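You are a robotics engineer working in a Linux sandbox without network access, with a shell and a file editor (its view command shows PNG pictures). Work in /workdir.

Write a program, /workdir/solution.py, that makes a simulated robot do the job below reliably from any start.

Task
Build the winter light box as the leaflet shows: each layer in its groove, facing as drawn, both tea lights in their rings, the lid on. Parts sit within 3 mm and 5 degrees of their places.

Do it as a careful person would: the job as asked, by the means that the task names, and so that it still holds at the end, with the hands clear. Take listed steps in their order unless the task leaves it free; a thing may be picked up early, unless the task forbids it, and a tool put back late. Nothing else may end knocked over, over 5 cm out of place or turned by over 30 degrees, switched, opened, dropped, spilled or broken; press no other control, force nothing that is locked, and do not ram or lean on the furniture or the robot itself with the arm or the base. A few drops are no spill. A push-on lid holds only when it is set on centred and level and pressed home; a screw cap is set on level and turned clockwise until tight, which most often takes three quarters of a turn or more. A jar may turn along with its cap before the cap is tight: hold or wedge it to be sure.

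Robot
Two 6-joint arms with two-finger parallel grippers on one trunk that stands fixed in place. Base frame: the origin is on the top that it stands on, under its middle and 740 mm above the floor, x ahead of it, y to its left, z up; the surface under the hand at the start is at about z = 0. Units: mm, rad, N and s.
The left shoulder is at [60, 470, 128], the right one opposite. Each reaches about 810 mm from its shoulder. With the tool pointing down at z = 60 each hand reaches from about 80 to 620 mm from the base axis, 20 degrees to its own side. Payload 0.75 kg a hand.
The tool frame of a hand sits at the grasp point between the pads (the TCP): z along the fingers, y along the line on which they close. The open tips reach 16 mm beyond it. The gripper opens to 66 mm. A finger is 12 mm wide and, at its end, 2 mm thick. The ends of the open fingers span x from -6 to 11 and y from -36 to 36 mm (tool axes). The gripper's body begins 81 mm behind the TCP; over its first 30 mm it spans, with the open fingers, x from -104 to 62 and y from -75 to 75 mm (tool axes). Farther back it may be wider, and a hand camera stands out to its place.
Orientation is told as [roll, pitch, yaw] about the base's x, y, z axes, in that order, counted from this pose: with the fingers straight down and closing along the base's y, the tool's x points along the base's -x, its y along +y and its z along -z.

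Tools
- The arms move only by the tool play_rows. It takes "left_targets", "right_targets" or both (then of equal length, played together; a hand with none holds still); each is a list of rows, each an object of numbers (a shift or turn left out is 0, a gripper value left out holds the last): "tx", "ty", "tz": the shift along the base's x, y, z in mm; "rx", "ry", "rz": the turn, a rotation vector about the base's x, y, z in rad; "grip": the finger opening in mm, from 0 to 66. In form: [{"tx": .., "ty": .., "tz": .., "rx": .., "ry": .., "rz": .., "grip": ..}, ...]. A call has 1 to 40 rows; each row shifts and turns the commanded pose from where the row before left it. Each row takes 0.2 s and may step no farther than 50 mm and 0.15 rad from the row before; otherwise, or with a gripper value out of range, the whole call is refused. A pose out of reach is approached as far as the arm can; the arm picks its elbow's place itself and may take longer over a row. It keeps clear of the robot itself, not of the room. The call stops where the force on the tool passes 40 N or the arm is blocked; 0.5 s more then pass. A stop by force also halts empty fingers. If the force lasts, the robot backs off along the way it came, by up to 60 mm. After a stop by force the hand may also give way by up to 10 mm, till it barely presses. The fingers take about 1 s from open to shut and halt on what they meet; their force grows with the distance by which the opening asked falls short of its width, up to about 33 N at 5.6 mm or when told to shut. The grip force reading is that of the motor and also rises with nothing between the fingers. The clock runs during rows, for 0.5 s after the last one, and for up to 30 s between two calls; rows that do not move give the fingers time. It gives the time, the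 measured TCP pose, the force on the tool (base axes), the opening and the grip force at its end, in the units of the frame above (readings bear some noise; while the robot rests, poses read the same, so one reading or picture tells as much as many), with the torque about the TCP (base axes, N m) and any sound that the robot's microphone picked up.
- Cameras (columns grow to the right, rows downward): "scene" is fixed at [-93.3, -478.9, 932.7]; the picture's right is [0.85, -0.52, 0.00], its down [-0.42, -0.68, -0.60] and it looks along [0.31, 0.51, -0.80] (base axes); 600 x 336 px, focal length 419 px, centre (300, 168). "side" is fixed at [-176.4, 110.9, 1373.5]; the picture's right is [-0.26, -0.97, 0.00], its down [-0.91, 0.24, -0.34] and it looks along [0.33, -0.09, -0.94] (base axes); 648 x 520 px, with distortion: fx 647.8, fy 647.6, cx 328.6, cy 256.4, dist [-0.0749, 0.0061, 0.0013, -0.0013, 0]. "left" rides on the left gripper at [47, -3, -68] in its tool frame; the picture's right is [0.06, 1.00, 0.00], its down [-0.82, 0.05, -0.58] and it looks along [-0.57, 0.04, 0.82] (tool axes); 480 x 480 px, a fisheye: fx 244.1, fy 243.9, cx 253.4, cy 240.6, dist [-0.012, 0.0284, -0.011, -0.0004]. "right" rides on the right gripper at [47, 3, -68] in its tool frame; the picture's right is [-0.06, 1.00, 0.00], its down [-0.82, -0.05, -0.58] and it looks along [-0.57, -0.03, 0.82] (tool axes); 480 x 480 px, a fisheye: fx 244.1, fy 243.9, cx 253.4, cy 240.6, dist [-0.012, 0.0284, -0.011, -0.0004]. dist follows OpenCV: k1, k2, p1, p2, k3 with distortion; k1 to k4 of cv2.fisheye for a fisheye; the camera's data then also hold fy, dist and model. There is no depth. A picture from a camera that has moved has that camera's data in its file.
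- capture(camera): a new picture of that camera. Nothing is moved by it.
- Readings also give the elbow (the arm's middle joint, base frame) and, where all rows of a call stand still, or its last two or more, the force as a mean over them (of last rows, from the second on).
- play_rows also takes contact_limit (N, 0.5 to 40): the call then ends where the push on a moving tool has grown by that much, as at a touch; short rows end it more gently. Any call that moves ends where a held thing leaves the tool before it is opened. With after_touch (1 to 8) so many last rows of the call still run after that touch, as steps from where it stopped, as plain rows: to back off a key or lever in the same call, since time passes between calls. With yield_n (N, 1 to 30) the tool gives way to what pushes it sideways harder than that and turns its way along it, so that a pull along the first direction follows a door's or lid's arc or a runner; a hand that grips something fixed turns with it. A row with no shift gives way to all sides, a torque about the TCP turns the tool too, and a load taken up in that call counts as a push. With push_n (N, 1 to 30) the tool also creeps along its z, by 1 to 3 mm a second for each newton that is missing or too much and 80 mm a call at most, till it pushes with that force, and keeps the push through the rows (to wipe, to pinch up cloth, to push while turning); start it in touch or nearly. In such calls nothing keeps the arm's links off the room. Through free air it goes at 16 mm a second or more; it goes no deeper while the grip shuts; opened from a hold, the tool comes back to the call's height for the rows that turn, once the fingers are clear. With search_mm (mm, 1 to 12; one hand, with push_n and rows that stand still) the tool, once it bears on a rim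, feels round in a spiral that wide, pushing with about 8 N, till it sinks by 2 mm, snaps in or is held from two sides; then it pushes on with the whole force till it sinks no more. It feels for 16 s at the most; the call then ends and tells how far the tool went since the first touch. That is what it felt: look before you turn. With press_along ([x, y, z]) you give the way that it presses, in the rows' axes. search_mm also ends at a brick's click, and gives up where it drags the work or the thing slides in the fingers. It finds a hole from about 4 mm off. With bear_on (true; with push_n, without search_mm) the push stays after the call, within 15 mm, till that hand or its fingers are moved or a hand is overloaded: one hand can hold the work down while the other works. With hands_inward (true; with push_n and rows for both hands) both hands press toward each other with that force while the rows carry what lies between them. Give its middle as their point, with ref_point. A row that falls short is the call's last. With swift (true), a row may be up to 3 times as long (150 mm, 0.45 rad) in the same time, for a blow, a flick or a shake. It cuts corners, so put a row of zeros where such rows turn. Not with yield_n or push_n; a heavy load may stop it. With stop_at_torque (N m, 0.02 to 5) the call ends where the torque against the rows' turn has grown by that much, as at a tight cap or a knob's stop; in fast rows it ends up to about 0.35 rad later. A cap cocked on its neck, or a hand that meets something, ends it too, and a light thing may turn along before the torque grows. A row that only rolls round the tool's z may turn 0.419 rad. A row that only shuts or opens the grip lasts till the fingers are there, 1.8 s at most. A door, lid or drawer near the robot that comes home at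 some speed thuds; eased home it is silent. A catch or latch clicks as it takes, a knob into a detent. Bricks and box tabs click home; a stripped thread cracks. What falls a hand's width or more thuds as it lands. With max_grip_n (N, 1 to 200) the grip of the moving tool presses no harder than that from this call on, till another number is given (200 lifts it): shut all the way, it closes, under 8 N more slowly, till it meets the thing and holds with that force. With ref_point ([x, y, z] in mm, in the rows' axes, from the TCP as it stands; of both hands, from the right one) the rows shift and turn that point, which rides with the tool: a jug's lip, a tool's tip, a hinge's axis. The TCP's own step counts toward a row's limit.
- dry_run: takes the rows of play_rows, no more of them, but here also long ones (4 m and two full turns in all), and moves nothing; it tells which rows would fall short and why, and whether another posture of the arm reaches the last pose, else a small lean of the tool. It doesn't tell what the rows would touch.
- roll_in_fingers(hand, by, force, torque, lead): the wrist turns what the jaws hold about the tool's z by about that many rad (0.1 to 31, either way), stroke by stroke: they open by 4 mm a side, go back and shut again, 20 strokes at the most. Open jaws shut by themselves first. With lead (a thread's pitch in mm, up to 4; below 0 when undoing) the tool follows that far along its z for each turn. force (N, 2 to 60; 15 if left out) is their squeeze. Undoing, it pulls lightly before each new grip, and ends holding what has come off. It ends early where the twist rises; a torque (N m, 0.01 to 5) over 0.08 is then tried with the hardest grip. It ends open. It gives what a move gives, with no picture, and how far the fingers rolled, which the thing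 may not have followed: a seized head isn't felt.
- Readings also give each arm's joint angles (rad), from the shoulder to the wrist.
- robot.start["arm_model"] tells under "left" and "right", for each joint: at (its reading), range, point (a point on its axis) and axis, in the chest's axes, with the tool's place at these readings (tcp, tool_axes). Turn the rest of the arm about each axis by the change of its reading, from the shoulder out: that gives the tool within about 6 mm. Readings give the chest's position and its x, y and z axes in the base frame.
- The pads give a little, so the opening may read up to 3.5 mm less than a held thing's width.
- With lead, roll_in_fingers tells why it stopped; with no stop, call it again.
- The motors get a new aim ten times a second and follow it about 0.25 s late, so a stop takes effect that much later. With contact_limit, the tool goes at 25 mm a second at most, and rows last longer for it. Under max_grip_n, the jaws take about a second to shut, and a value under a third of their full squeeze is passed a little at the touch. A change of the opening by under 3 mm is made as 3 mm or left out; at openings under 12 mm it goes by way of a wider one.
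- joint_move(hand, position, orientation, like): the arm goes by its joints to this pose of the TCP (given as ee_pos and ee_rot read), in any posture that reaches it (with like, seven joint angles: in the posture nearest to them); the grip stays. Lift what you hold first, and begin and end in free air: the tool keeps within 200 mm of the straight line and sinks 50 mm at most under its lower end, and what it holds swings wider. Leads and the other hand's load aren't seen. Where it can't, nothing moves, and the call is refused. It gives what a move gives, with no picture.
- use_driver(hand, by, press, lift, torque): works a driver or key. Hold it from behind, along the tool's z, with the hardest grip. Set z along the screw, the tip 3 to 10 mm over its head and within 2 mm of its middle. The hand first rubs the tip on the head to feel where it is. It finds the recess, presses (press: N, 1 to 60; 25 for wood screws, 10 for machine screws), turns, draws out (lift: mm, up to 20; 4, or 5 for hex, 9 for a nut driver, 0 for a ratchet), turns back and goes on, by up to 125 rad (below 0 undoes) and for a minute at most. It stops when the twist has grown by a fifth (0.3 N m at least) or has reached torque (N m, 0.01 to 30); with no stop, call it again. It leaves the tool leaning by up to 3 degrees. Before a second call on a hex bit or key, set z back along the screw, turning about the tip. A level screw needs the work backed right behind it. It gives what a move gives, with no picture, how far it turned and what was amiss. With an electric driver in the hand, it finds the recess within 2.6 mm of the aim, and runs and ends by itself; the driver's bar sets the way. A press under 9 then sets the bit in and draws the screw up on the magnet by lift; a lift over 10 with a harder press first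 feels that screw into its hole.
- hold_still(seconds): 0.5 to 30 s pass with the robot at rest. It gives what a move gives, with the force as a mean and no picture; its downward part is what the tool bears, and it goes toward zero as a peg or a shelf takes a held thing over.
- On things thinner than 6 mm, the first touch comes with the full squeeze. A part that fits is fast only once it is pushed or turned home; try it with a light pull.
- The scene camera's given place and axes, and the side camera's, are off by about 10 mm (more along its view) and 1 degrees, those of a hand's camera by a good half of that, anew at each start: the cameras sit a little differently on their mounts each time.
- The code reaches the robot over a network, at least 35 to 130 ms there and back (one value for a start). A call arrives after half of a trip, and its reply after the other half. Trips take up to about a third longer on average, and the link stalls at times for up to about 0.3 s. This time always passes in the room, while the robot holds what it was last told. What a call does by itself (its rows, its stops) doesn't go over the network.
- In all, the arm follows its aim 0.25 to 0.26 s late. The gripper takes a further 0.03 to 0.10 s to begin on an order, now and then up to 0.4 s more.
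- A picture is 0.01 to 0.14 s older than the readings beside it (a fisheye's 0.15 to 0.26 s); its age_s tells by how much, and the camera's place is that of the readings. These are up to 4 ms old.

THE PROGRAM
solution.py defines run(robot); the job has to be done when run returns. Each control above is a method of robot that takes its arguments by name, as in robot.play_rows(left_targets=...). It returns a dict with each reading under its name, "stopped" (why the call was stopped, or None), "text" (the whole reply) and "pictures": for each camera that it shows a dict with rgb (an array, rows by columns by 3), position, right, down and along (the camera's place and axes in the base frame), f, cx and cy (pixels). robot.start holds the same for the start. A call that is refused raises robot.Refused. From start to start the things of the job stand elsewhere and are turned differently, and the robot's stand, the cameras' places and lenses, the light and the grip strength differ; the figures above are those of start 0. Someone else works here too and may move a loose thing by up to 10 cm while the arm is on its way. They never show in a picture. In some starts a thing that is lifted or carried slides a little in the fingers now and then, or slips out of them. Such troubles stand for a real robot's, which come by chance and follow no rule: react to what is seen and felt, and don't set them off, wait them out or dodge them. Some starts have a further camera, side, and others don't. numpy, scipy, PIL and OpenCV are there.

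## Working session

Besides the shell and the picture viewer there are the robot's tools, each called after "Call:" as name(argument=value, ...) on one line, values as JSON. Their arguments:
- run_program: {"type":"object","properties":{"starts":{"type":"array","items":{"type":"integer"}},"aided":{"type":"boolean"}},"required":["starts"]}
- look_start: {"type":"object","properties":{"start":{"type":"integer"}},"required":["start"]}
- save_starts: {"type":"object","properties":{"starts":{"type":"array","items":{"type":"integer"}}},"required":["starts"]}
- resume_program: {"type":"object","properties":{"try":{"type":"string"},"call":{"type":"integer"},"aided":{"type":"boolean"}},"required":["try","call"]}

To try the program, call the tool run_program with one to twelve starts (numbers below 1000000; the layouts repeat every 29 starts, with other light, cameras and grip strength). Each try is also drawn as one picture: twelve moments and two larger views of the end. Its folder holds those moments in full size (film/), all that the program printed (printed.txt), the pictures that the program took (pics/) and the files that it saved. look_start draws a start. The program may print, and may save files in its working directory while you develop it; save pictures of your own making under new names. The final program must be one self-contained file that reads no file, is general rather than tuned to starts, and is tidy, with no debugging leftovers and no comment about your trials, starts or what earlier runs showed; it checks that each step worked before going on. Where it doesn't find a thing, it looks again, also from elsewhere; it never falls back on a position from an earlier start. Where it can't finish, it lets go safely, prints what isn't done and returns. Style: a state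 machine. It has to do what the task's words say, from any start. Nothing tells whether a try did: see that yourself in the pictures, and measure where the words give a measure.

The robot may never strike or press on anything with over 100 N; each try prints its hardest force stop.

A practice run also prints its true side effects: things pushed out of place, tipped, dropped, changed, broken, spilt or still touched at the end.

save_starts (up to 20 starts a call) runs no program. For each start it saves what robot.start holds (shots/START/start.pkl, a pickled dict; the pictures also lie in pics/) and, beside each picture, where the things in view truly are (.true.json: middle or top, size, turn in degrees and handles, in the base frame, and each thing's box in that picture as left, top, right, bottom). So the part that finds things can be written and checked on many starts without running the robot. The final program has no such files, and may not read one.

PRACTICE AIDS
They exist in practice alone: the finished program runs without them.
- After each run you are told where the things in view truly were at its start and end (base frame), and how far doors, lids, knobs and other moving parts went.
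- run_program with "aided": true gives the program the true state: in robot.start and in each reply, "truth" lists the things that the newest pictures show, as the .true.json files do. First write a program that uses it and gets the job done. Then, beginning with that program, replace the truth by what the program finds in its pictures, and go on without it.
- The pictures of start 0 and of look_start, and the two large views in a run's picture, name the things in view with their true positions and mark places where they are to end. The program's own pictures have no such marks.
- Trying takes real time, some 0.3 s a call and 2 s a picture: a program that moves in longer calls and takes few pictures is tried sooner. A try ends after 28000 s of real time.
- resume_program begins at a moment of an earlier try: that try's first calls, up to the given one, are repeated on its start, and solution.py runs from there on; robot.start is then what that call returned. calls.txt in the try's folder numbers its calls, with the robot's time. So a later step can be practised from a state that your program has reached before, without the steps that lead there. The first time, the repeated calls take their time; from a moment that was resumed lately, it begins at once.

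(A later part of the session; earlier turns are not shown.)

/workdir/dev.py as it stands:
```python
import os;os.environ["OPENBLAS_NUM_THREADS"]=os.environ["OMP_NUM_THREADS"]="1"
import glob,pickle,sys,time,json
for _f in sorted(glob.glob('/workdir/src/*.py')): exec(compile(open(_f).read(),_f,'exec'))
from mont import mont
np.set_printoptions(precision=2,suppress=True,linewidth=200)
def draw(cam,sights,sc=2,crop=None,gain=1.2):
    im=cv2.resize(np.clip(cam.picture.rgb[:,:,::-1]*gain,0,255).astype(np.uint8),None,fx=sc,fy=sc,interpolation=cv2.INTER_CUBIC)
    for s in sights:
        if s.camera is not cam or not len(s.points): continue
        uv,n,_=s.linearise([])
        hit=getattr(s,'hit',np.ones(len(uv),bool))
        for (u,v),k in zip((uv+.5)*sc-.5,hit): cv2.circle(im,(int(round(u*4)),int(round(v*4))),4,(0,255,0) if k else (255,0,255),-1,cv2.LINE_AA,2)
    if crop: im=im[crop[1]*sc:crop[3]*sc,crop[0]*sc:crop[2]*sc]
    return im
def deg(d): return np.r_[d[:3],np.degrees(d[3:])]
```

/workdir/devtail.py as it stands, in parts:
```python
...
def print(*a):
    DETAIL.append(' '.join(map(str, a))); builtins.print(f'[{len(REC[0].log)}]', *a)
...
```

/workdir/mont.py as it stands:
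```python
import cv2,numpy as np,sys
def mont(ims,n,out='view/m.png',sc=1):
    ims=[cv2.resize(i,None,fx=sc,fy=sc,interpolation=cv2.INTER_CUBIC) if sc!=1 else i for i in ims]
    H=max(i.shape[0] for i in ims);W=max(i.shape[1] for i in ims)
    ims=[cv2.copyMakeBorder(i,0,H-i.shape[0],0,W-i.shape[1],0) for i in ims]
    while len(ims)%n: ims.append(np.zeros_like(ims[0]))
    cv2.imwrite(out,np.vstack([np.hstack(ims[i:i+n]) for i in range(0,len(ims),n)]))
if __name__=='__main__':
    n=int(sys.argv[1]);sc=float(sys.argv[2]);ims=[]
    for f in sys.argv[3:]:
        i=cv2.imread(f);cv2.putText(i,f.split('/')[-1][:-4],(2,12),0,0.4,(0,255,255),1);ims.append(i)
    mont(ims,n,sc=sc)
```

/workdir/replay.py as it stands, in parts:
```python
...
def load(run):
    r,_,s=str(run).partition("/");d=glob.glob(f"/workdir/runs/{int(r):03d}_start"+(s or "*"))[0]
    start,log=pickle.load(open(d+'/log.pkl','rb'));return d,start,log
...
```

Call:
run_program(starts=[290,292,293,294,296,297,299,300,302,304])

```text
start 290: the program ran to its end; ended at 754 s after 471 calls; force stops 0; side effects: none; picture: runs/023_start290/film.png
truly, at the start (base frame, mm): red oval layer middle [328.0, -170.0, 52.0], turned -90.0 degrees; white snowman layer middle [228.0, 230.0, 52.0], turned -90.0 degrees; brown cottage layer middle [378.0, 230.0, 52.0], turned -90.0 degrees; green fir layer middle [278.0, -170.0, 52.0], turned -90.0 degrees; teal hill layer middle [278.0, 230.0, 52.0], turned -90.0 degrees; purple mountain layer middle [378.0, -170.0, 52.0], turned -90.0 degrees; blue sky layer middle [328.0, 230.0, 52.0], turned -90.0 degrees; battery tea light middle [126.0, 328.0, 25.0], turned -6.0 degrees; battery tea light middle [170.0, 249.0, 25.0], turned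 59.0 degrees; red case lid middle [165.0, -243.0, 24.0], turned -92.0 degrees; grooved case middle [225.0, 30.0, 57.0], turned -90.0 degrees; beige project board middle [268.0, 30.0, 11.0], turned -90.0 degrees; light box leaflet middle [536.0, 30.0, 133.0], turned -90.0 degrees
truly, at the end (base frame, mm): red oval layer middle [148.0, 22.0, 60.0], turned -89.0 degrees; white snowman layer middle [161.0, 22.0, 60.0], turned -89.0 degrees; brown cottage layer middle [174.0, 22.0, 60.0], turned -89.0 degrees; green fir layer middle [187.0, 22.0, 60.0], turned -89.0 degrees; teal hill layer middle [200.0, 23.0, 60.0], turned -89.0 degrees; purple mountain layer middle [213.0, 22.0, 60.0], turned -89.0 degrees; blue sky layer middle [227.0, 22.0, 60.0], turned -89.0 degrees; battery tea light middle [272.0, 57.0, 33.0], turned 41.0 degrees; battery tea light middle [273.0, -10.0, 33.0], turned -72.0 degrees; red case lid middle [187.0, 21.0, 115.0], turned -89.0 degrees; grooved case middle [219.0, 23.0, 57.0], turned -89.0 degrees; beige project board middle [268.0, 30.0, 11.0], turned -90.0 degrees; light box leaflet middle [536.0, 30.0, 133.0], turned -90.0 degrees
[36] Setback in INSERT: the left tea light has snagged
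[471] The light box is built.
[471] cpu 91 t 753

start 292: the program ran to its end; ended at 688 s after 446 calls; force stops 0; side effects: none; picture: runs/023_start292/film.png
truly, at the start (base frame, mm): red oval layer middle [328.0, -220.0, 52.0], turned -90.0 degrees; white snowman layer middle [228.0, 180.0, 52.0], turned -90.0 degrees; brown cottage layer middle [378.0, 180.0, 52.0], turned -90.0 degrees; green fir layer middle [278.0, -220.0, 52.0], turned -90.0 degrees; teal hill layer middle [278.0, 180.0, 52.0], turned -90.0 degrees; purple mountain layer middle [378.0, -220.0, 52.0], turned -90.0 degrees; blue sky layer middle [328.0, 180.0, 52.0], turned -90.0 degrees; battery tea light middle [180.0, 185.0, 25.0], turned -164.0 degrees; battery tea light middle [185.0, 112.0, 25.0], turned 159.0 degrees; red case lid middle [174.0, -253.0, 24.0], turned 150.0 degrees; light box leaflet middle [536.0, -20.0, 133.0], turned -90.0 degrees; grooved case middle [225.0, -20.0, 57.0], turned -90.0 degrees; beige project board middle [268.0, -20.0, 11.0], turned -90.0 degrees
truly, at the end (base frame, mm): red oval layer middle [151.0, -28.0, 60.0], turned -88.0 degrees; white snowman layer middle [164.0, -27.0, 60.0], turned -88.0 degrees; brown cottage layer middle [177.0, -27.0, 60.0], turned -89.0 degrees; green fir layer middle [191.0, -27.0, 60.0], turned -89.0 degrees; teal hill layer middle [203.0, -27.0, 60.0], turned -89.0 degrees; purple mountain layer middle [217.0, -26.0, 60.0], turned -89.0 degrees; blue sky layer middle [230.0, -26.0, 60.0], turned -89.0 degrees; battery tea light middle [276.0, 10.0, 33.0], turned 124.0 degrees; battery tea light middle [277.0, -58.0, 33.0], turned 101.0 degrees; red case lid middle [190.0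, -27.0, 115.0], turned 91.0 degrees; grooved case middle [222.0, -26.0, 57.0], turned -89.0 degrees; beige project board middle [268.0, -20.0, 11.0], turned -90.0 degrees
[446] The light box is built.
[446] cpu 86 t 688

start 293: the program ran to its end; ended at 748 s after 484 calls; force stops 0; side effects: none; picture: runs/023_start293/film.png
truly, at the start (base frame, mm): red oval layer middle [278.0, -220.0, 52.0], turned -90.0 degrees; white snowman layer middle [178.0, 180.0, 52.0], turned -90.0 degrees; brown cottage layer middle [328.0, 180.0, 52.0], turned -90.0 degrees; green fir layer middle [228.0, -220.0, 52.0], turned -90.0 degrees; teal hill layer middle [228.0, 180.0, 52.0], turned -90.0 degrees; purple mountain layer middle [328.0, -220.0, 52.0], turned -90.0 degrees; blue sky layer middle [278.0, 180.0, 52.0], turned -90.0 degrees; battery tea light middle [209.0, 289.0, 25.0], turned -42.0 degrees; battery tea light middle [70.0, 103.0, 25.0], turned 125.0 degrees; red case lid middle [84.0, -179.0, 24.0], turned 159.0 degrees; grooved case middle [175.0, -20.0, 57.0], turned -90.0 degrees; beige project board middle [218.0, -20.0, 11.0], turned -90.0 degrees; light box leaflet middle [486.0, -20.0, 133.0], turned -90.0 degrees
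truly, at the end (base frame, mm): red oval layer middle [103.0, -20.0, 60.0], turned -91.0 degrees; white snowman layer middle [116.0, -20.0, 60.0], turned -91.0 degrees; brown cottage layer middle [129.0, -20.0, 60.0], turned -91.0 degrees; green fir layer middle [142.0, -21.0, 60.0], turned -91.0 degrees; teal hill layer middle [155.0, -21.0, 60.0], turned -91.0 degrees; purple mountain layer middle [168.0, -21.0, 60.0], turned -91.0 degrees; blue sky layer middle [181.0, -22.0, 60.0], turned -91.0 degrees; battery tea light middle [229.0, 12.0, 33.0], turned -28.0 degrees; battery tea light middle [227.0, -57.0, 33.0], turned 94.0 degrees; red case lid middle [141.0, -21.0, 115.0], turned 89.0 degrees; grooved case middle [174.0, -21.0, 57.0], turned -91.0 degrees; beige project board middle [218.0, -20.0, 11.0], turned -90.0 degrees; light box leaflet middle [486.0, -20.0, 133.0], turned -90.0 degrees
[484] The light box is built.
[484] cpu 98 t 748

start 294: the program ran to its end; ended at 732 s after 475 calls; force stops 0; side effects: none; picture: runs/023_start294/film.png
truly, at the start (base frame, mm): red oval layer middle [278.0, -170.0, 52.0], turned -90.0 degrees; white snowman layer middle [178.0, 230.0, 52.0], turned -90.0 degrees; brown cottage layer middle [328.0, 230.0, 52.0], turned -90.0 degrees; green fir layer middle [228.0, -170.0, 52.0], turned -90.0 degrees; teal hill layer middle [228.0, 230.0, 52.0], turned -90.0 degrees; purple mountain layer middle [328.0, -170.0, 52.0], turned -90.0 degrees; blue sky layer middle [278.0, 230.0, 52.0], turned -90.0 degrees; battery tea light middle [177.0, 334.0, 25.0], turned 58.0 degrees; battery tea light middle [106.0, 332.0, 25.0], turned 5.0 degrees; red case lid middle [107.0, -230.0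, 24.0], turned 14.0 degrees; light box leaflet middle [486.0, 30.0, 133.0], turned -90.0 degrees; beige project board middle [218.0, 30.0, 11.0], turned -90.0 degrees
truly, at the end (base frame, mm): red oval layer middle [99.0, 33.0, 60.0], turned -89.0 degrees; white snowman layer middle [111.0, 35.0, 60.0], turned -89.0 degrees; brown cottage layer middle [125.0, 35.0, 60.0], turned -89.0 degrees; green fir layer middle [137.0, 35.0, 60.0], turned -89.0 degrees; teal hill layer middle [150.0, 35.0, 60.0], turned -89.0 degrees; purple mountain layer middle [164.0, 34.0, 60.0], turned -89.0 degrees; blue sky layer middle [177.0, 35.0, 60.0], turned -89.0 degrees; battery tea light middle [223.0, 69.0, 33.0], turned 60.0 degrees; battery tea light middle [225.0, 1.0, 33.0], turned -157.0 degrees; red case lid middle [138.0, 34.0, 115.0], turned 91.0 degrees; grooved case middle [170.0, 35.0, 57.0], turned -89.0 degrees; beige project board middle [218.0, 30.0, 11.0], turned -90.0 degrees; light box leaflet middle [486.0, 30.0, 133.0], turned -90.0 degrees
[475] The light box is built.
[475] cpu 92 t 732

start 296: the program ran to its end; ended at 782 s after 500 calls; force stops 0; side effects: none; picture: runs/023_start296/film.png
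truly, at the start (base frame, mm): red oval layer middle [428.0, -220.0, 52.0], turned -90.0 degrees; white snowman layer middle [328.0, 180.0, 52.0], turned -90.0 degrees; brown cottage layer middle [478.0, 180.0, 52.0], turned -90.0 degrees; green fir layer middle [378.0, -220.0, 52.0], turned -90.0 degrees; teal hill layer middle [378.0, 180.0, 52.0], turned -90.0 degrees; purple mountain layer middle [478.0, -220.0, 52.0], turned -90.0 degrees; blue sky layer middle [428.0, 180.0, 52.0], turned -90.0 degrees; battery tea light middle [274.0, 281.0, 25.0], turned -179.0 degrees; battery tea light middle [207.0, -158.0, 22.0], turned -148.0 degrees; red case lid middle [229.0, -300.0, 24.0], turned -145.0 degrees; grooved case middle [325.0, -20.0, 57.0], turned -90.0 degrees; beige project board middle [368.0, -20.0, 11.0], turned -90.0 degrees; light box leaflet middle [636.0, -20.0, 133.0], turned -90.0 degrees
truly, at the end (base frame, mm): red oval layer middle [254.0, -22.0, 60.0], turned -90.0 degrees; white snowman layer middle [267.0, -21.0, 60.0], turned -90.0 degrees; brown cottage layer middle [281.0, -21.0, 60.0], turned -90.0 degrees; green fir layer middle [294.0, -22.0, 60.0], turned -90.0 degrees; teal hill layer middle [306.0, -21.0, 60.0], turned -90.0 degrees; purple mountain layer middle [319.0, -22.0, 60.0], turned -90.0 degrees; blue sky layer middle [332.0, -21.0, 60.0], turned -90.0 degrees; battery tea light middle [380.0, 12.0, 33.0], turned -135.0 degrees; battery tea light middle [380.0, -55.0, 33.0], turned -150.0 degrees; red case lid middle [294.0, -21.0, 115.0], turned -90.0 degrees; grooved case middle [325.0, -21.0, 57.0], turned -90.0 degrees; beige project board middle [368.0, -20.0, 11.0], turned -90.0 degrees
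[416] Setback in INSERT: the red layer has snagged
[451] Setback in APPROACH: the lid is not where it was
[500] The light box is built.
[500] cpu 106 t 782

start 297: the program ran to its end; ended at 740 s after 499 calls; force stops 0; side effects: none; picture: runs/023_start297/film.png
truly, at the start (base frame, mm): red oval layer middle [378.0, -120.0, 52.0], turned -90.0 degrees; white snowman layer middle [278.0, 280.0, 52.0], turned -90.0 degrees; brown cottage layer middle [428.0, 280.0, 52.0], turned -90.0 degrees; green fir layer middle [328.0, -120.0, 52.0], turned -90.0 degrees; teal hill layer middle [328.0, 280.0, 52.0], turned -90.0 degrees; purple mountain layer middle [428.0, -120.0, 52.0], turned -90.0 degrees; blue sky layer middle [378.0, 280.0, 52.0], turned -90.0 degrees; battery tea light middle [221.0, 416.0, 23.0], turned -149.0 degrees; battery tea light middle [194.0, 248.0, 25.0], turned -80.0 degrees; red case lid middle [195.0, -88.0, 24.0], turned -103.0 degrees; grooved case middle [275.0, 80.0, 57.0], turned -90.0 degrees; beige project board middle [318.0, 80.0, 11.0], turned -90.0 degrees; light box leaflet middle [586.0, 80.0, 133.0], turned -90.0 degrees
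truly, at the end (base frame, mm): red oval layer middle [204.0, 81.0, 60.0], turned -91.0 degrees; white snowman layer middle [217.0, 81.0, 60.0], turned -91.0 degrees; brown cottage layer middle [230.0, 80.0, 60.0], turned -91.0 degrees; green fir layer middle [243.0, 80.0, 60.0], turned -91.0 degrees; teal hill layer middle [256.0, 79.0, 60.0], turned -91.0 degrees; purple mountain layer middle [269.0, 79.0, 60.0], turned -91.0 degrees; blue sky layer middle [282.0, 79.0, 60.0], turned -91.0 degrees; battery tea light middle [328.0, 45.0, 33.0], turned -42.0 degrees; battery tea light middle [329.0, 112.0, 33.0], turned -156.0 degrees; red case lid middle [244.0, 81.0, 115.0], turned -91.0 degrees; grooved case middle [275.0, 80.0, 57.0], turned -91.0 degrees; beige project board middle [318.0, 80.0, 11.0], turned -90.0 degrees
[244] Setback in INSERT: the green layer has snagged
[499] The light box is built.
[499] cpu 99 t 740

start 299: the program ran to its end; ended at 806 s after 542 calls; force stops 0; side effects: none; picture: runs/023_start299/film.png
truly, at the start (base frame, mm): red oval layer middle [328.0, -170.0, 52.0], turned -90.0 degrees; white snowman layer middle [228.0, 230.0, 52.0], turned -90.0 degrees; brown cottage layer middle [378.0, 230.0, 52.0], turned -90.0 degrees; green fir layer middle [278.0, -170.0, 52.0], turned -90.0 degrees; teal hill layer middle [278.0, 230.0, 52.0], turned -90.0 degrees; purple mountain layer middle [378.0, -170.0, 52.0], turned -90.0 degrees; blue sky layer middle [328.0, 230.0, 52.0], turned -90.0 degrees; battery tea light middle [104.0, 82.0, 22.0], turned -111.0 degrees; battery tea light middle [167.0, 353.0, 25.0], turned -19.0 degrees; red case lid middle [206.0, -268.0, 24.0], turned -89.0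 degrees; grooved case middle [225.0, 30.0, 57.0], turned -90.0 degrees; beige project board middle [268.0, 30.0, 11.0], turned -90.0 degrees; light box leaflet middle [536.0, 30.0, 133.0], turned -90.0 degrees
truly, at the end (base frame, mm): red oval layer middle [152.0, 21.0, 60.0], turned -89.0 degrees; white snowman layer middle [164.0, 22.0, 60.0], turned -90.0 degrees; brown cottage layer middle [178.0, 21.0, 60.0], turned -90.0 degrees; green fir layer middle [190.0, 21.0, 60.0], turned -90.0 degrees; teal hill layer middle [204.0, 22.0, 60.0], turned -90.0 degrees; purple mountain layer middle [216.0, 21.0, 60.0], turned -90.0 degrees; blue sky layer middle [230.0, 22.0, 60.0], turned -90.0 degrees; battery tea light middle [277.0, -12.0, 33.0], turned 110.0 degrees; battery tea light middle [276.0, 55.0, 33.0], turned 10.0 degrees; red case lid middle [190.0, 21.0, 115.0], turned -90.0 degrees; grooved case middle [223.0, 22.0, 57.0], turned -90.0 degrees; beige project board middle [268.0, 30.0, 11.0], turned -90.0 degrees; light box leaflet middle [536.0, 30.0, 133.0], turned -90.0 degrees
[74] Setback in INSERT: the right tea light has snagged
[84] Setback in INSERT: the right tea light has snagged
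[91] Setback in INSERT: the right tea light has snagged
[117] Setback in INSERT: the right tea light has snagged
[462] Setback in INSERT: the red layer has snagged
[542] The light box is built.
[542] cpu 108 t 806

start 300: the program ran to its end; ended at 734 s after 482 calls; force stops 0; side effects: none; picture: runs/023_start300/film.png
truly, at the start (base frame, mm): red oval layer middle [328.0, -220.0, 52.0], turned -90.0 degrees; white snowman layer middle [228.0, 180.0, 52.0], turned -90.0 degrees; brown cottage layer middle [378.0, 180.0, 52.0], turned -90.0 degrees; green fir layer middle [278.0, -220.0, 52.0], turned -90.0 degrees; teal hill layer middle [278.0, 180.0, 52.0], turned -90.0 degrees; purple mountain layer middle [378.0, -220.0, 52.0], turned -90.0 degrees; blue sky layer middle [328.0, 180.0, 52.0], turned -90.0 degrees; battery tea light middle [185.0, 300.0, 25.0], turned -52.0 degrees; battery tea light middle [123.0, 169.0, 25.0], turned 16.0 degrees; red case lid middle [142.0, -220.0, 24.0], turned -56.0 degrees; grooved case middle [225.0, -20.0, 57.0], turned -90.0 degrees; beige project board middle [268.0, -20.0, 11.0], turned -90.0 degrees; light box leaflet middle [536.0, -20.0, 133.0], turned -90.0 degrees
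truly, at the end (base frame, mm): red oval layer middle [150.0, -28.0, 60.0], turned -89.0 degrees; white snowman layer middle [163.0, -27.0, 60.0], turned -89.0 degrees; brown cottage layer middle [176.0, -28.0, 60.0], turned -89.0 degrees; green fir layer middle [188.0, -27.0, 60.0], turned -89.0 degrees; teal hill layer middle [202.0, -28.0, 60.0], turned -89.0 degrees; purple mountain layer middle [214.0, -27.0, 60.0], turned -89.0 degrees; blue sky layer middle [228.0, -26.0, 60.0], turned -89.0 degrees; battery tea light middle [274.0, 8.0, 33.0], turned -66.0 degrees; battery tea light middle [274.0, -60.0, 33.0], turned -13.0 degrees; red case lid middle [188.0, -28.0, 115.0], turned -89.0 degrees; grooved case middle [221.0, -27.0, 57.0], turned -89.0 degrees; beige project board middle [268.0, -20.0, 11.0], turned -90.0 degrees
[482] The light box is built.
[482] cpu 94 t 734

start 302: the program ran to its end; ended at 739 s after 486 calls; force stops 0; side effects: none; picture: runs/023_start302/film.png
truly, at the start (base frame, mm): red oval layer middle [278.0, -170.0, 52.0], turned -90.0 degrees; white snowman layer middle [178.0, 230.0, 52.0], turned -90.0 degrees; brown cottage layer middle [328.0, 230.0, 52.0], turned -90.0 degrees; green fir layer middle [228.0, -170.0, 52.0], turned -90.0 degrees; teal hill layer middle [228.0, 230.0, 52.0], turned -90.0 degrees; purple mountain layer middle [328.0, -170.0, 52.0], turned -90.0 degrees; blue sky layer middle [278.0, 230.0, 52.0], turned -90.0 degrees; battery tea light middle [82.0, 215.0, 25.0], turned 167.0 degrees; battery tea light middle [61.0, 142.0, 23.0], turned 56.0 degrees; red case lid middle [88.0, -231.0, 24.0], turned -136.0 degrees
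truly, at the end (base frame, mm): red oval layer middle [103.0, 31.0, 60.0], turned -90.0 degrees; white snowman layer middle [116.0, 32.0, 60.0], turned -90.0 degrees; brown cottage layer middle [129.0, 32.0, 60.0], turned -90.0 degrees; green fir layer middle [143.0, 31.0, 60.0], turned -90.0 degrees; teal hill layer middle [155.0, 32.0, 60.0], turned -90.0 degrees; purple mountain layer middle [168.0, 32.0, 60.0], turned -90.0 degrees; blue sky layer middle [181.0, 33.0, 60.0], turned -90.0 degrees; battery tea light middle [227.0, 66.0, 33.0], turned -178.0 degrees; battery tea light middle [228.0, -3.0, 33.0], turned 99.0 degrees; red case lid middle [143.0, 32.0, 115.0], turned -89.0 degrees; grooved case middle [174.0, 32.0, 57.0], turned -90.0 degrees; beige project board middle [218.0, 30.0, 11.0], turned -90.0 degrees; light box leaflet middle [486.0, 30.0, 133.0], turned -90.0 degrees
[47] Setback in INSERT: the left tea light has snagged
[486] The light box is built.
[486] cpu 98 t 738

start 304: the program ran to its end; ended at 742 s after 481 calls; force stops 0; side effects: none; picture: runs/023_start304/film.png
truly, at the start (base frame, mm): red oval layer middle [328.0, -220.0, 52.0], turned -90.0 degrees; white snowman layer middle [228.0, 180.0, 52.0], turned -90.0 degrees; brown cottage layer middle [378.0, 180.0, 52.0], turned -90.0 degrees; green fir layer middle [278.0, -220.0, 52.0], turned -90.0 degrees; teal hill layer middle [278.0, 180.0, 52.0], turned -90.0 degrees; purple mountain layer middle [378.0, -220.0, 52.0], turned -90.0 degrees; blue sky layer middle [328.0, 180.0, 52.0], turned -90.0 degrees; battery tea light middle [129.0, 213.0, 25.0], turned 142.0 degrees; battery tea light middle [124.0, 110.0, 25.0], turned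 124.0 degrees; red case lid middle [140.0, -263.0, 24.0], turned 18.0 degrees; grooved case middle [225.0, -20.0, 57.0], turned -90.0 degrees; beige project board middle [268.0, -20.0, 11.0], turned -90.0 degrees; light box leaflet middle [536.0, -20.0, 133.0], turned -90.0 degrees
truly, at the end (base frame, mm): red oval layer middle [154.0, -20.0, 60.0], turned -89.0 degrees; white snowman layer middle [167.0, -20.0, 60.0], turned -89.0 degrees; brown cottage layer middle [180.0, -20.0, 60.0], turned -89.0 degrees; green fir layer middle [193.0, -21.0, 60.0], turned -89.0 degrees; teal hill layer middle [207.0, -20.0, 60.0], turned -89.0 degrees; purple mountain layer middle [219.0, -20.0, 60.0], turned -89.0 degrees; blue sky layer middle [233.0, -19.0, 60.0], turned -89.0 degrees; battery tea light middle [278.0, 15.0, 33.0], turned 98.0 degrees; battery tea light middle [279.0, -54.0, 33.0], turned 96.0 degrees; red case lid middle [194.0, -20.0, 115.0], turned 91.0 degrees; grooved case middle [225.0, -20.0, 57.0], turned -89.0 degrees; beige project board middle [268.0, -20.0, 11.0], turned -90.0 degrees
[206] Setback in INSERT: the teal layer has snagged
[426] >> heard: thud
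[426] >> stopped in row 8 (right hand): the held thing left the tool; the commanded pose is now the measured one
[426] Setback in CARRY: the right arm stopped: stopped in row 8 (right hand): the held thing left the tool; the commanded pose is now the measured one
[434] Setback in APPROACH: the lid is not where it was
[481] The light box is built.
[481] cpu 100 t 741
```

```bash
cd /workdir && ls runs/023_start304 && grep -n "lid" runs/023_start304/detail.txt | head -5; awk '/== approach lid/{f=1} f' runs/023_start304/detail.txt | cut -c1-200 | head -60
```

```text
calls.txt
detail.txt
film
film.png
log.pkl
pics
printed.txt
solution.py
12:   find lid [ 141.5 -262.4    6.2]
266:== approach lid call 414 t=618.7 open [66.0, 7.8]
270:== grasp lid call 422 t=639.3 open [66.0, 45.6]
272:== carry lid call 425 t=642.9 open [66.0, 20.5]
276:== recover lid call 426 t=646.5 open [66.0, 0.0]
== approach lid call 414 t=618.7 open [66.0, 7.8]
   look#419 | r 1.5,0.2 k0.93/56 c0.73/106 p0.99/186 | c -1.6 -4.0 1.1 dp -0.0 0.5 -0.7 -0.5 -0.2 0.0
   look#421 | r 1.1,0.0 k0.91/47 c0.92/93 p0.96/169 | c -2.0 -4.9 0.9 dp -0.3 0.1 -0.3 0.0 -0.1 0.1
   plan right cost 5.4 seat [-32.   0.  97.] tool z [-0.13  0.12 -0.98] x [ 0.71 -0.68 -0.17]
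== grasp lid call 422 t=639.3 open [66.0, 45.6]
   look#425 | r 0.3,0.1 k0.84/68 c0.72/69 p0.99/134 | c -2.1 -4.6 1.0 dp 0.4 -0.4 0.5 -0.2 0.2 -0.1
== carry lid call 425 t=642.9 open [66.0, 20.5]
>> heard: thud
>> stopped in row 8 (right hand): the held thing left the tool; the commanded pose is now the measured one
Setback in CARRY: the right arm stopped: stopped in row 8 (right hand): the held thing left the tool; the commanded pose is now the measured one
== recover lid call 426 t=646.5 open [66.0, 0.0]
== seek lid call 428 t=650.2 open [66.0, 46.2]
   look#430 | l 0.9,0.2 k0.93/351 c0.83/248 p0.00/0 | c -1.6 -5.0 0.8
   find lid [ 207.8 -278.9    3.2]
== approach lid call 430 t=655.7 open [66.0, 46.2]
   look#434 | r 0.7,0.1 k0.92/134 c0.28/7 p0.97/166 | c -1.2 -5.0 1.0 dp 20.2 -3.8 9.9 -2.8 -0.9 2.2
Setback in APPROACH: the lid is not where it was
== recover lid call 434 t=666.3 open [66.0, 46.2]
== approach lid call 435 t=668.6 open [66.0, 46.2]
   look#438 | r 1.4,0.1 k0.98/125 c0.56/15 p0.95/180 | c -1.9 -5.0 1.0 dp 0.2 0.5 0.8 0.1 -0.1 -0.0
   look#440 | r 0.3,0.1 k0.99/101 c0.12/4 p0.93/167 | c -1.6 -5.0 1.0 dp 0.1 0.2 0.2 -0.0 0.3 0.0
   plan right cost 5.5 seat [-32.   0.  97.] tool z [-0.05  0.17 -0.98] x [ 0.28 -0.94 -0.17]
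== grasp lid call 441 t=677.1 open [66.0, 46.2]
   look#444 | r 0.3,0.1 k1.00/45 c0.40/11 p0.97/120 | c -2.0 -5.0 1.1 dp 0.2 -0.6 0.8 -0.2 -0.3 0.2
== carry lid call 444 t=680.6 open [66.0, 20.5]
   look#447 | r 0.2,0.1 k0.96/85 c0.00/0 p0.98/121 | c -2.0 -5.0 1.1 dp -0.1 0.2 0.0 0.2 -0.1 -0.1
   look#451 | r 0.8,0.2 k0.99/103 c0.00/0 p0.95/121 | l 1.6,0.2 k0.96/121 c0.87/212 p0.90/177 | c -1.6 -4.7 1.0 dp -0.1 -0.0 0.0 -0.0 -0.2 0.0
== align lid call 451 t=694.9 open [66.0, 20.5]
   look#454 | r 1.2,0.1 k1.00/98 c0.00/0 p0.98/121 | l 0.3,0.0 k0.97/121 c0.89/195 p0.89/180 | c -1.6 -4.5 1.0 dp -0.1 -0.0 -0.0 0.1 -0.2 0.0
      stage z 20.4 miss [ 1.5 -1.1  0.9] [ 1.5 -0.4  1.1] [ 0.5 -1.1  0.3] [ 0.5 -0.4  0.5] OK
== insert lid call 454 t=697.4 open [66.0, 20.5]
   look#457 | r 0.2,0.0 k0.98/94 c0.00/0 p0.98/121 | l 1.3,0.2 k0.97/117 c0.87/140 p0.91/183 | c -1.6 -4.8 1.0 dp -0.0 -0.0 0.0 -0.0 -0.2 0.0
      stage z 11.9 miss [-1.5 -0.3 -0.3] [-1.5 -0.3 -1.1] [-1.5 -0.3 -0.3] [-1.5 -0.3 -1.1] OK
   look#460 | r 0.5,0.1 k0.98/96 c0.00/0 p0.98/121 | l 0.3,0.1 k0.97/119 c0.84/126 p0.91/183 | c -1.5 -4.7 1.0 dp -0.0 -0.0 0.0 -0.1 -0.2 -0.0
      stage z 11.9 miss [ 1.6  0.3 -0.6] [ 1.6  0.5 -0.6] [ 1.3  0.3 -0.8] [ 1.3  0.5 -0.8] 
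   look#463 | r 0.2,0.1 k0.97/97 c0.00/0 p0.98/121 | l 0.3,0.1 k0.98/119 c0.86/130 p0.81/176 | c -1.5 -4.6 0.9 dp -0.0 -0.0 -0.0 0.1 -0.1 0.0
      stage z 11.9 miss [0.6 0.  0.2] [0.6 0.3 0.4] [0.2 0.  0.4] [0.2 0.3 0.6] OK
   look#466 | r 0.8,0.1 k0.98/85 c0.84/32 p0.98/121 | l 0.5,0.1 k0.97/115 c0.87/92 p0.85/202 | c -0.6 -2.7 0.8 dp 0.0 -0.0 -0.1 0.1 -0.2 0.0
      stage z 4.0 miss [1.2 1.4 0.2] [1.2 1.5 0.5] [1.  1.4 1.3] [1.  1.5 1.6] OK
   look#469 | r 0.4,0.1 k0.99/86 c0.84/31 p0.98/122 | l 0.3,0.0 k0.97/116 c0.84/95 p0.85/201 | c 0.1 -0.9 0.7 dp 0.0 0.0 0.0 0.2 -0.2 0.0
      stage z -0.5 miss [-1.  -0.6  1.9] [-1.  -0.6  1.5] [-1.  -0.6  1. ] [-1.  -0.6  0.6] OK
== release lid call 469 t=709.0 open [66.0, 20.5]
== check lid call 472 t=715.5 open [66.0, 40.3]
   look#474 | r 0.4,0.1 k0.98/102 c0.75/63 p1.00/173 | l 0.6,0.1 k0.95/126 c0.85/97 p0.96/202 | c 0.2 -1.0 0.7 dp -0.9 -0.4 0.0 -0.0 -0.3 0.0
   SITS lid True [  0.8   0.6   0.    0.4  -0.  179.9]
== inspect  call 474 t=715.5 open [66.0, 40.3]
   look#481 | l 0.3,0.1 k0.92/354 c0.83/93 p0.00/0 | r 0.9,0.2 k0.95/348 c0.82/90 p0.00/0 | c 0.3 -0.8 0.5
The light box is built.
cpu 100 t 741
```

```bash
cd /workdir && awk '/== approach right tea/{f=1} /== approach blue/{f=0} f' runs/023_start299/detail.txt | cut -c1-200 | head -120
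```

```text
== approach right tea light call 45 t=75.8 open [47.2, 65.8]
   look#51 | l 3.0,0.4 k0.87/47 c0.72/245 p0.93/95 | c 0.3 -1.2 -0.4 dp 0.4 0.8 1.1 1.4 -3.3 0.0
   look#53 | l 0.1,0.2 k0.83/35 c0.59/195 p0.86/119 | c 0.1 -1.0 -0.6 dp -0.0 -0.0 -0.4 -1.3 -0.0 -0.0
   plan left cost 6.0 seat [ 54. -34.  14.] tool z [-0. -0. -1.] x [ 0.71  0.7  -0.  ]
== grasp right tea light call 54 t=101.0 open [54.3, 65.8]
   look#57 | l 0.8,0.2 k0.96/45 c0.62/164 p0.82/94 | c 0.7 -1.8 -0.7 dp 0.1 -0.0 0.3 -0.3 1.2 0.1
== carry right tea light call 57 t=105.1 open [36.3, 65.8]
   look#61 | l 2.1,0.2 k0.95/88 c0.85/400 p0.76/97 | c -0.4 -0.0 -0.2 dp -0.1 0.1 -1.2 -0.1 -1.8 0.0
   look#65 | l 0.7,0.1 k0.85/40 c0.73/231 p0.86/98 | r 3.9,0.8 k0.85/108 c0.70/296 p0.66/65 | c -0.5 0.2 -0.1 dp -0.0 0.0 -0.1 -0.2 0.3 0.1
== align right tea light call 65 t=127.0 open [36.3, 65.8]
   look#68 | l 1.0,0.2 k0.60/16 c0.68/180 p0.80/98 | r 0.8,0.2 k0.78/105 c0.66/258 p0.54/65 | c -0.9 0.6 -0.3 dp 0.0 -0.0 -0.0 -0.3 0.0 0.1
      stage z 7.5 miss [-1.6 -0.2 -1.6] 
   look#71 | l 0.5,0.1 k0.60/15 c0.62/177 p0.84/98 | r 0.3,0.0 k0.79/107 c0.70/254 p0.67/64 | c -1.0 0.9 -0.2 dp -0.1 0.1 0.2 -0.2 0.2 0.1
      stage z 7.5 miss [-0.2 -0.7 -2.3] OK
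== insert right tea light call 71 t=131.6 open [36.3, 65.8]
   look#74 | l 0.4,0.1 k0.64/16 c0.61/167 p0.86/97 | r 0.5,0.1 k0.82/104 c0.70/248 p0.74/61 | c -1.1 1.0 -0.3 dp 0.2 0.0 0.0 -0.3 -1.5 -0.2
      stage z 0.3 miss [0.9 0.1 4.2] 
Setback in INSERT: the right tea light has snagged
== recover right tea light call 74 t=133.6 open [36.3, 65.8]
== align right tea light call 75 t=135.8 open [36.3, 65.8]
   look#78 | l 1.3,0.2 k0.80/23 c0.64/181 p0.86/97 | r 0.3,0.1 k0.82/102 c0.63/259 p0.55/67 | c -0.9 0.6 -0.4 dp 0.2 -0.0 -0.1 -0.3 -0.6 -0.1
      stage z 7.5 miss [-0.5  2.3  1.5] 
   look#81 | l 0.5,0.1 k0.60/17 c0.63/183 p0.89/96 | r 0.5,0.0 k0.82/104 c0.67/251 p0.73/63 | c -1.0 0.8 -0.3 dp -0.1 0.0 0.1 -0.3 0.1 -0.1
      stage z 7.5 miss [-0.2 -0.6  0.3] OK
== insert right tea light call 81 t=139.8 open [36.3, 65.8]
   look#84 | l 0.9,0.0 k0.64/17 c0.62/157 p0.80/98 | r 0.2,0.0 k0.87/104 c0.68/241 p0.53/64 | c -0.7 0.7 -0.3 dp 0.2 0.0 -0.1 -0.3 -1.1 -0.1
      stage z 0.3 miss [1.3 1.3 4.4] 
Setback in INSERT: the right tea light has snagged
== recover right tea light call 84 t=141.9 open [36.3, 65.8]
== align right tea light call 85 t=144.1 open [36.3, 65.8]
   look#88 | l 0.5,0.1 k0.60/16 c0.63/177 p0.82/97 | r 0.8,0.1 k0.85/105 c0.64/252 p0.62/64 | c -1.0 0.7 -0.3 dp 0.1 0.0 -0.1 -0.4 -0.3 -0.0
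      stage z 7.5 miss [-0.1 -0.3  0.8] OK
== insert right tea light call 88 t=145.9 open [36.3, 65.8]
   look#91 | l 0.1,0.1 k0.60/16 c0.66/160 p0.82/95 | r 0.6,0.1 k0.87/106 c0.63/238 p0.59/69 | c -0.9 0.8 -0.3 dp 0.0 -0.0 0.0 -0.5 -0.1 -0.1
      stage z 0.3 miss [0.5 0.8 4.6] 
Setback in INSERT: the right tea light has snagged
== recover right tea light call 91 t=148.1 open [36.3, 65.8]
== carry right tea light call 92 t=150.2 open [36.3, 65.8]
   look#95 | l 1.0,0.2 k0.96/83 c0.85/409 p0.73/92 | c -0.4 0.1 -0.2 dp 0.2 0.3 0.1 0.1 -1.2 -0.0
   look#99 | l 0.9,0.1 k0.93/45 c0.82/242 p0.87/93 | r 0.6,0.3 k0.92/125 c0.81/227 p0.61/69 | c -0.4 0.3 -0.1 dp -0.1 0.1 0.1 -0.2 0.4 0.1
== align right tea light call 99 t=158.4 open [36.3, 65.8]
   look#102 | l 0.7,0.1 k0.64/21 c0.66/167 p0.84/95 | r 0.4,0.1 k0.91/119 c0.81/182 p0.57/68 | c -0.3 0.5 -0.3 dp 0.0 0.0 -0.2 -0.3 -0.1 0.1
      stage z 7.5 miss [0.8 1.  1.2] 
   look#105 | l 0.7,0.2 k0.56/15 c0.62/165 p0.88/94 | r 0.5,0.1 k0.91/123 c0.80/163 p0.43/70 | c 0.0 0.8 -0.5 dp -0.0 0.2 0.0 -0.1 -0.1 0.1
      stage z 7.5 miss [-1.  -0.8 -3.7] 
   look#108 | l 0.6,0.1 k0.60/16 c0.66/180 p0.87/94 | r 0.7,0.1 k0.89/125 c0.78/174 p0.46/70 | c -0.7 1.2 -0.4 dp -0.1 0.1 0.1 -0.2 0.3 0.1
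      stage z 7.5 miss [-1.2 -0.5 -1. ] 
   look#111 | l 0.9,0.1 k0.64/16 c0.64/179 p0.86/94 | r 0.4,0.0 k0.90/123 c0.78/176 p0.49/69 | c -1.0 1.3 -0.3 dp 0.1 0.2 -0.1 -0.1 -0.2 0.2
      stage z 7.5 miss [ 1.  -1.2 -1. ] 
   look#114 | l 0.5,0.1 k0.60/17 c0.60/173 p0.84/95 | r 0.5,0.0 k0.91/124 c0.76/184 p0.56/70 | c -1.0 1.2 -0.3 dp 0.0 0.1 -0.0 -0.2 -0.1 0.1
      stage z 7.5 miss [0.9 0.5 0.4] OK
== insert right tea light call 114 t=169.1 open [36.3, 65.8]
   look#117 | l 0.3,0.1 k0.60/16 c0.61/160 p0.82/96 | r 0.5,0.1 k0.92/119 c0.80/165 p0.49/69 | c -0.9 1.1 -0.4 dp 0.1 0.1 0.1 -0.2 -0.6 -0.1
      stage z 0.3 miss [0.1 2.9 4.5] 
Setback in INSERT: the right tea light has snagged
== recover right tea light call 117 t=171.2 open [36.3, 65.8]
== align right tea light call 118 t=173.4 open [36.3, 65.8]
   look#121 | l 0.6,0.2 k0.64/18 c0.64/174 p0.85/94 | r 0.5,0.1 k0.92/120 c0.81/179 p0.54/70 | c -0.8 0.9 -0.2 dp -0.1 0.1 0.1 -0.4 0.3 -0.0
      stage z 7.5 miss [-0.6  2.3  1.9] 
   look#124 | l 0.6,0.1 k0.60/17 c0.65/172 p0.84/94 | r 0.3,0.0 k0.92/120 c0.81/175 p0.48/65 | c -0.8 1.0 -0.1 dp -0.0 0.1 0.1 -0.2 0.0 0.1
      stage z 7.5 miss [0.8 0.7 0.7] OK
== insert right tea light call 124 t=177.4 open [36.3, 65.8]
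   look#127 | l 0.5,0.2 k0.60/15 c0.59/162 p0.84/88 | r 0.3,0.0 k0.91/121 c0.82/151 p0.42/69 | c -0.6 1.1 -0.4 dp 0.6 -0.1 0.2 -0.8 -5.1 -0.2
      stage z 0.3 miss [ 0.7 -0.3  3.1] 
   look#130 | l 0.6,0.2 k0.56/15 c0.61/157 p0.95/83 | r 1.0,0.1 k0.91/124 c0.71/115 p0.59/68 | c -0.9 1.1 -0.5 dp 0.8 -0.1 0.3 -1.3 -6.5 -0.1
      stage z 0.3 miss [-0.4  0.1  2.1] 
   look#133 | l 1.2,0.1 k0.72/18 c0.59/163 p0.94/82 | r 0.4,0.0 k0.95/130 c0.67/104 p0.51/67 | c -0.6 0.5 -0.6 dp 0.2 -0.1 -0.2 -1.3 -0.5 -0.0
      stage z 0.3 miss [-1.5  0.7  1.9] 
   look#136 | l 0.3,0.1 k0.68/18 c0.60/164 p0.93/83 | r 0.2,0.1 k0.92/131 c0.67/105 p0.54/65 | c 0.0 -0.4 -1.1 dp 0.1 -0.1 -0.3 -1.0 -0.2 -0.1
      stage z 0.3 miss [-2.   0.7  1.8] 
== release right tea light call 136 t=188.8 open [36.3, 65.8]
== check right tea light call 139 t=195.5 open [47.2, 65.8]
   look#141 | l 0.5,0.1 k0.96/45 c0.81/323 p0.97/95 | r 0.3,0.0 k0.91/140 c0.69/204 p0.61/66 | c -1.4 -2.1 -1.8 dp 1.8 0.8 0.5 -1.4 -0.5 0.0
   SITS right tea light True [   1.1    0.7    0.4   -1.2    1.5 -134.3]
```

View /workdir/runs/023_start304/film.png

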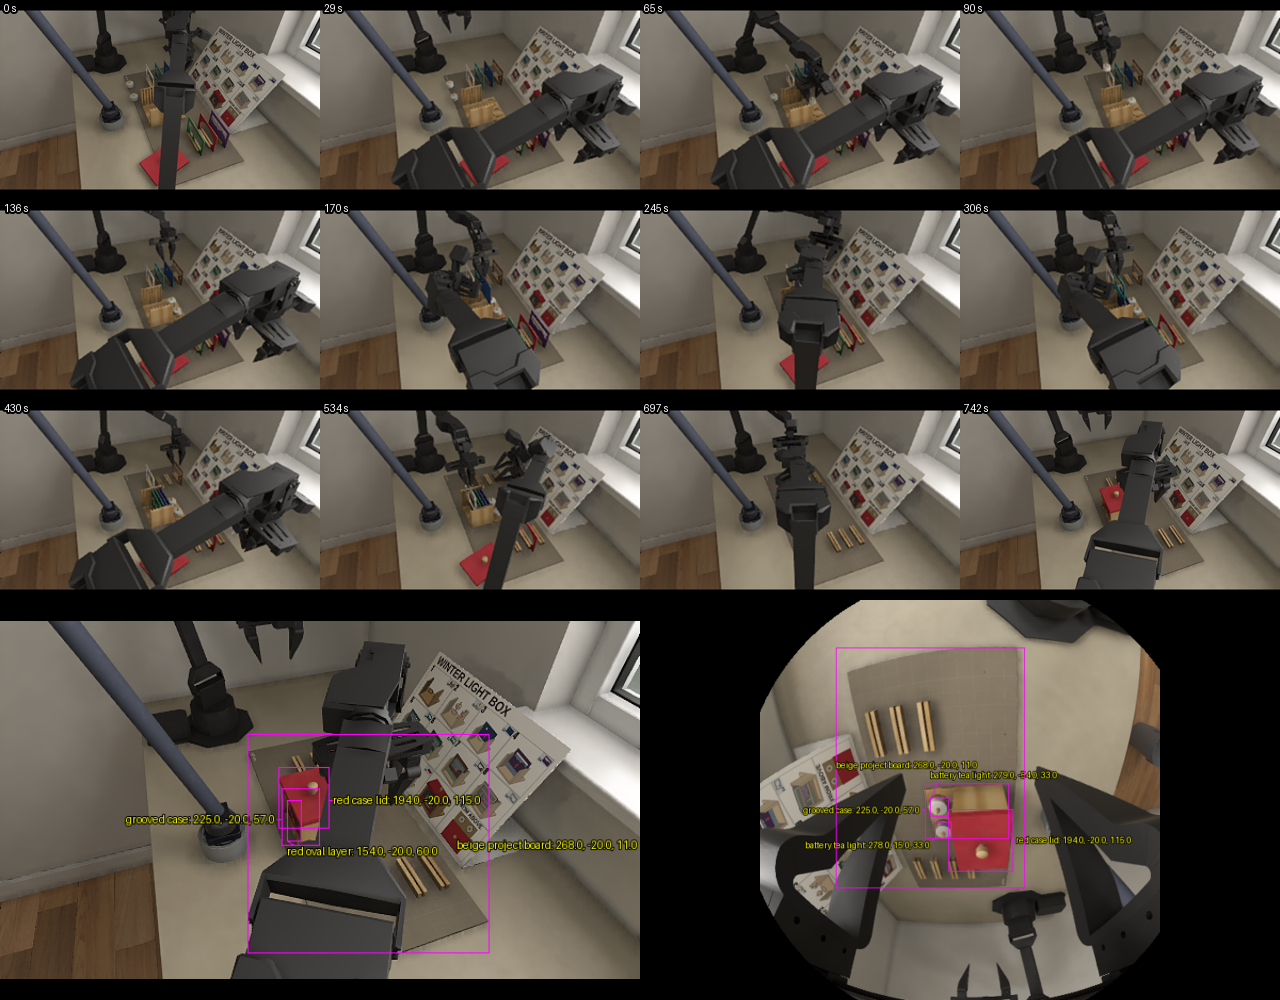

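```bash
cd /workdir && cat snap.py && python - <<'EOF'
from dev import *
from replay import load,decode
d,start,log=load('23/304')
for i in range(421,428):
    n,kw,o=log[i]
    rows=kw.get('right_targets') or kw.get('left_targets') or []
    print(i+1,n,len(rows),{k:v for k,v in kw.items() if 'targets' not in k},o.get('time_s'),o.get('right_ee_pos'),o.get('right_opening'),o.get('right_grasp_force'),o.get('right_contact_force'),o.get('stopped'))
    if i==425: print(np.array([[r.get(k,0) for k in('tx','ty','tz','rx','ry','rz')] for r in rows]))
EOF
```

```text
"""snap.py RUN/START ... : saves the state before every look of a replay (as far as the replay goes)"""
from replay import *
for run in sys.argv[1:]:
    d,start,log=load(run);G={'__name__':'sol'};exec(compile(open(d+'/solution.py').read(),'s','exec'),G)
    G['note']=lambda *a:None;G['print']=lambda *a:None;out=[];f=G['Scene'].look
    def look(self,arms,part=None,doubt=None,f=f,G=G,out=out):
        tag=lambda p:'kit' if p is self.kit else 'case' if p is self.case else None if p is None else [a.name for a in self.arms if a.hand is p][0]
        out.append(dict(n=len(G['REC'][0].log),arms=[dict(q=a.posture.q,opening=a.opening,T=a.hand.T,cov=a.calibration.doubt(a.posture),mount=a.mount,gains=a.gains) for a in self.arms],
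            kit=self.kit.T,case=self.case.T,parts=[(p.T,tag(p.parent)) for p in self.parts],who=[a.name for a in arms],part=self.parts.index(part) if part else None,doubt=doubt))
        return f(self,arms,part,doubt)
    G['Scene'].look=look
    try: G['run'](Replay(start,log))
    except End: pass
    pickle.dump(out,open('looks/'+run.replace('/','_')+'.pkl','wb'));print(run,len(out),out[-1]['n'],len(log),flush=True)
422 play_rows 7 {} 639.3 [141.8, -263.9, 38.5] 45.6 0.0 [-0.3, 1.2, 3.3] None
423 play_rows 3 {'max_grip_n': 200} 640.9 [141.8, -264.1, 38.0] 20.5 33.5 [-0.7, 3.1, 3.7] None
424 play_rows 7 {} 642.9 [141.2, -265.4, 76.1] 20.5 32.5 [-1.0, 0.7, -5.9] None
425 capture 0 {'camera': 'right'} None None None None None None
426 play_rows 8 {} 646.5 [212.2, -263.9, 187.7] 0.0 26.0 [2.3, 2.8, 2.3] stopped in row 8 (right hand): the held thing left the tool; the commanded pose is now the measured one
[[ 4.6   1.34  5.91 -0.   -0.   -0.  ]
 [10.92  2.86 15.46 -0.   -0.   -0.  ]
 [14.59  1.75 21.58 -0.   -0.   -0.  ]
 [15.16 -0.81 23.97 -0.   -0.    0.  ]
 [12.96 -3.09 22.3   0.   -0.    0.  ]
 [ 8.76 -3.59 16.42  0.   -0.    0.  ]
 [ 3.21 -1.68  6.39  0.   -0.    0.  ]
 [ 0.    0.    0.    0.    0.    0.  ]]
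427 play_rows 3 {} 648.2 [211.5, -264.2, 187.8] 46.2 0.1 [1.1, 2.5, 2.0] None
428 play_rows 7 {} 650.2 [211.5, -264.2, 229.3] 46.2 0.0 [0.8, -1.4, -4.1] None
```

```bash
cd /workdir && (python snap.py 23/299 23/290 23/296 & python snap.py 23/302 23/297 23/304; wait) 2>&1 | tail; ls looks
```

```text
23/302 129 484 486
23/299 145 540 542
23/290 131 469 471
23/297 135 497 499
23/304 130 479 481
23/296 136 498 500
22_1103.pkl
22_1107.pkl
22_1110.pkl
22_1113.pkl
22_1115.pkl
22_1118.pkl
22_1119.pkl
22_1120.pkl
22_1127.pkl
22_1128.pkl
23_290.pkl
23_296.pkl
23_297.pkl
23_299.pkl
23_302.pkl
23_304.pkl
```

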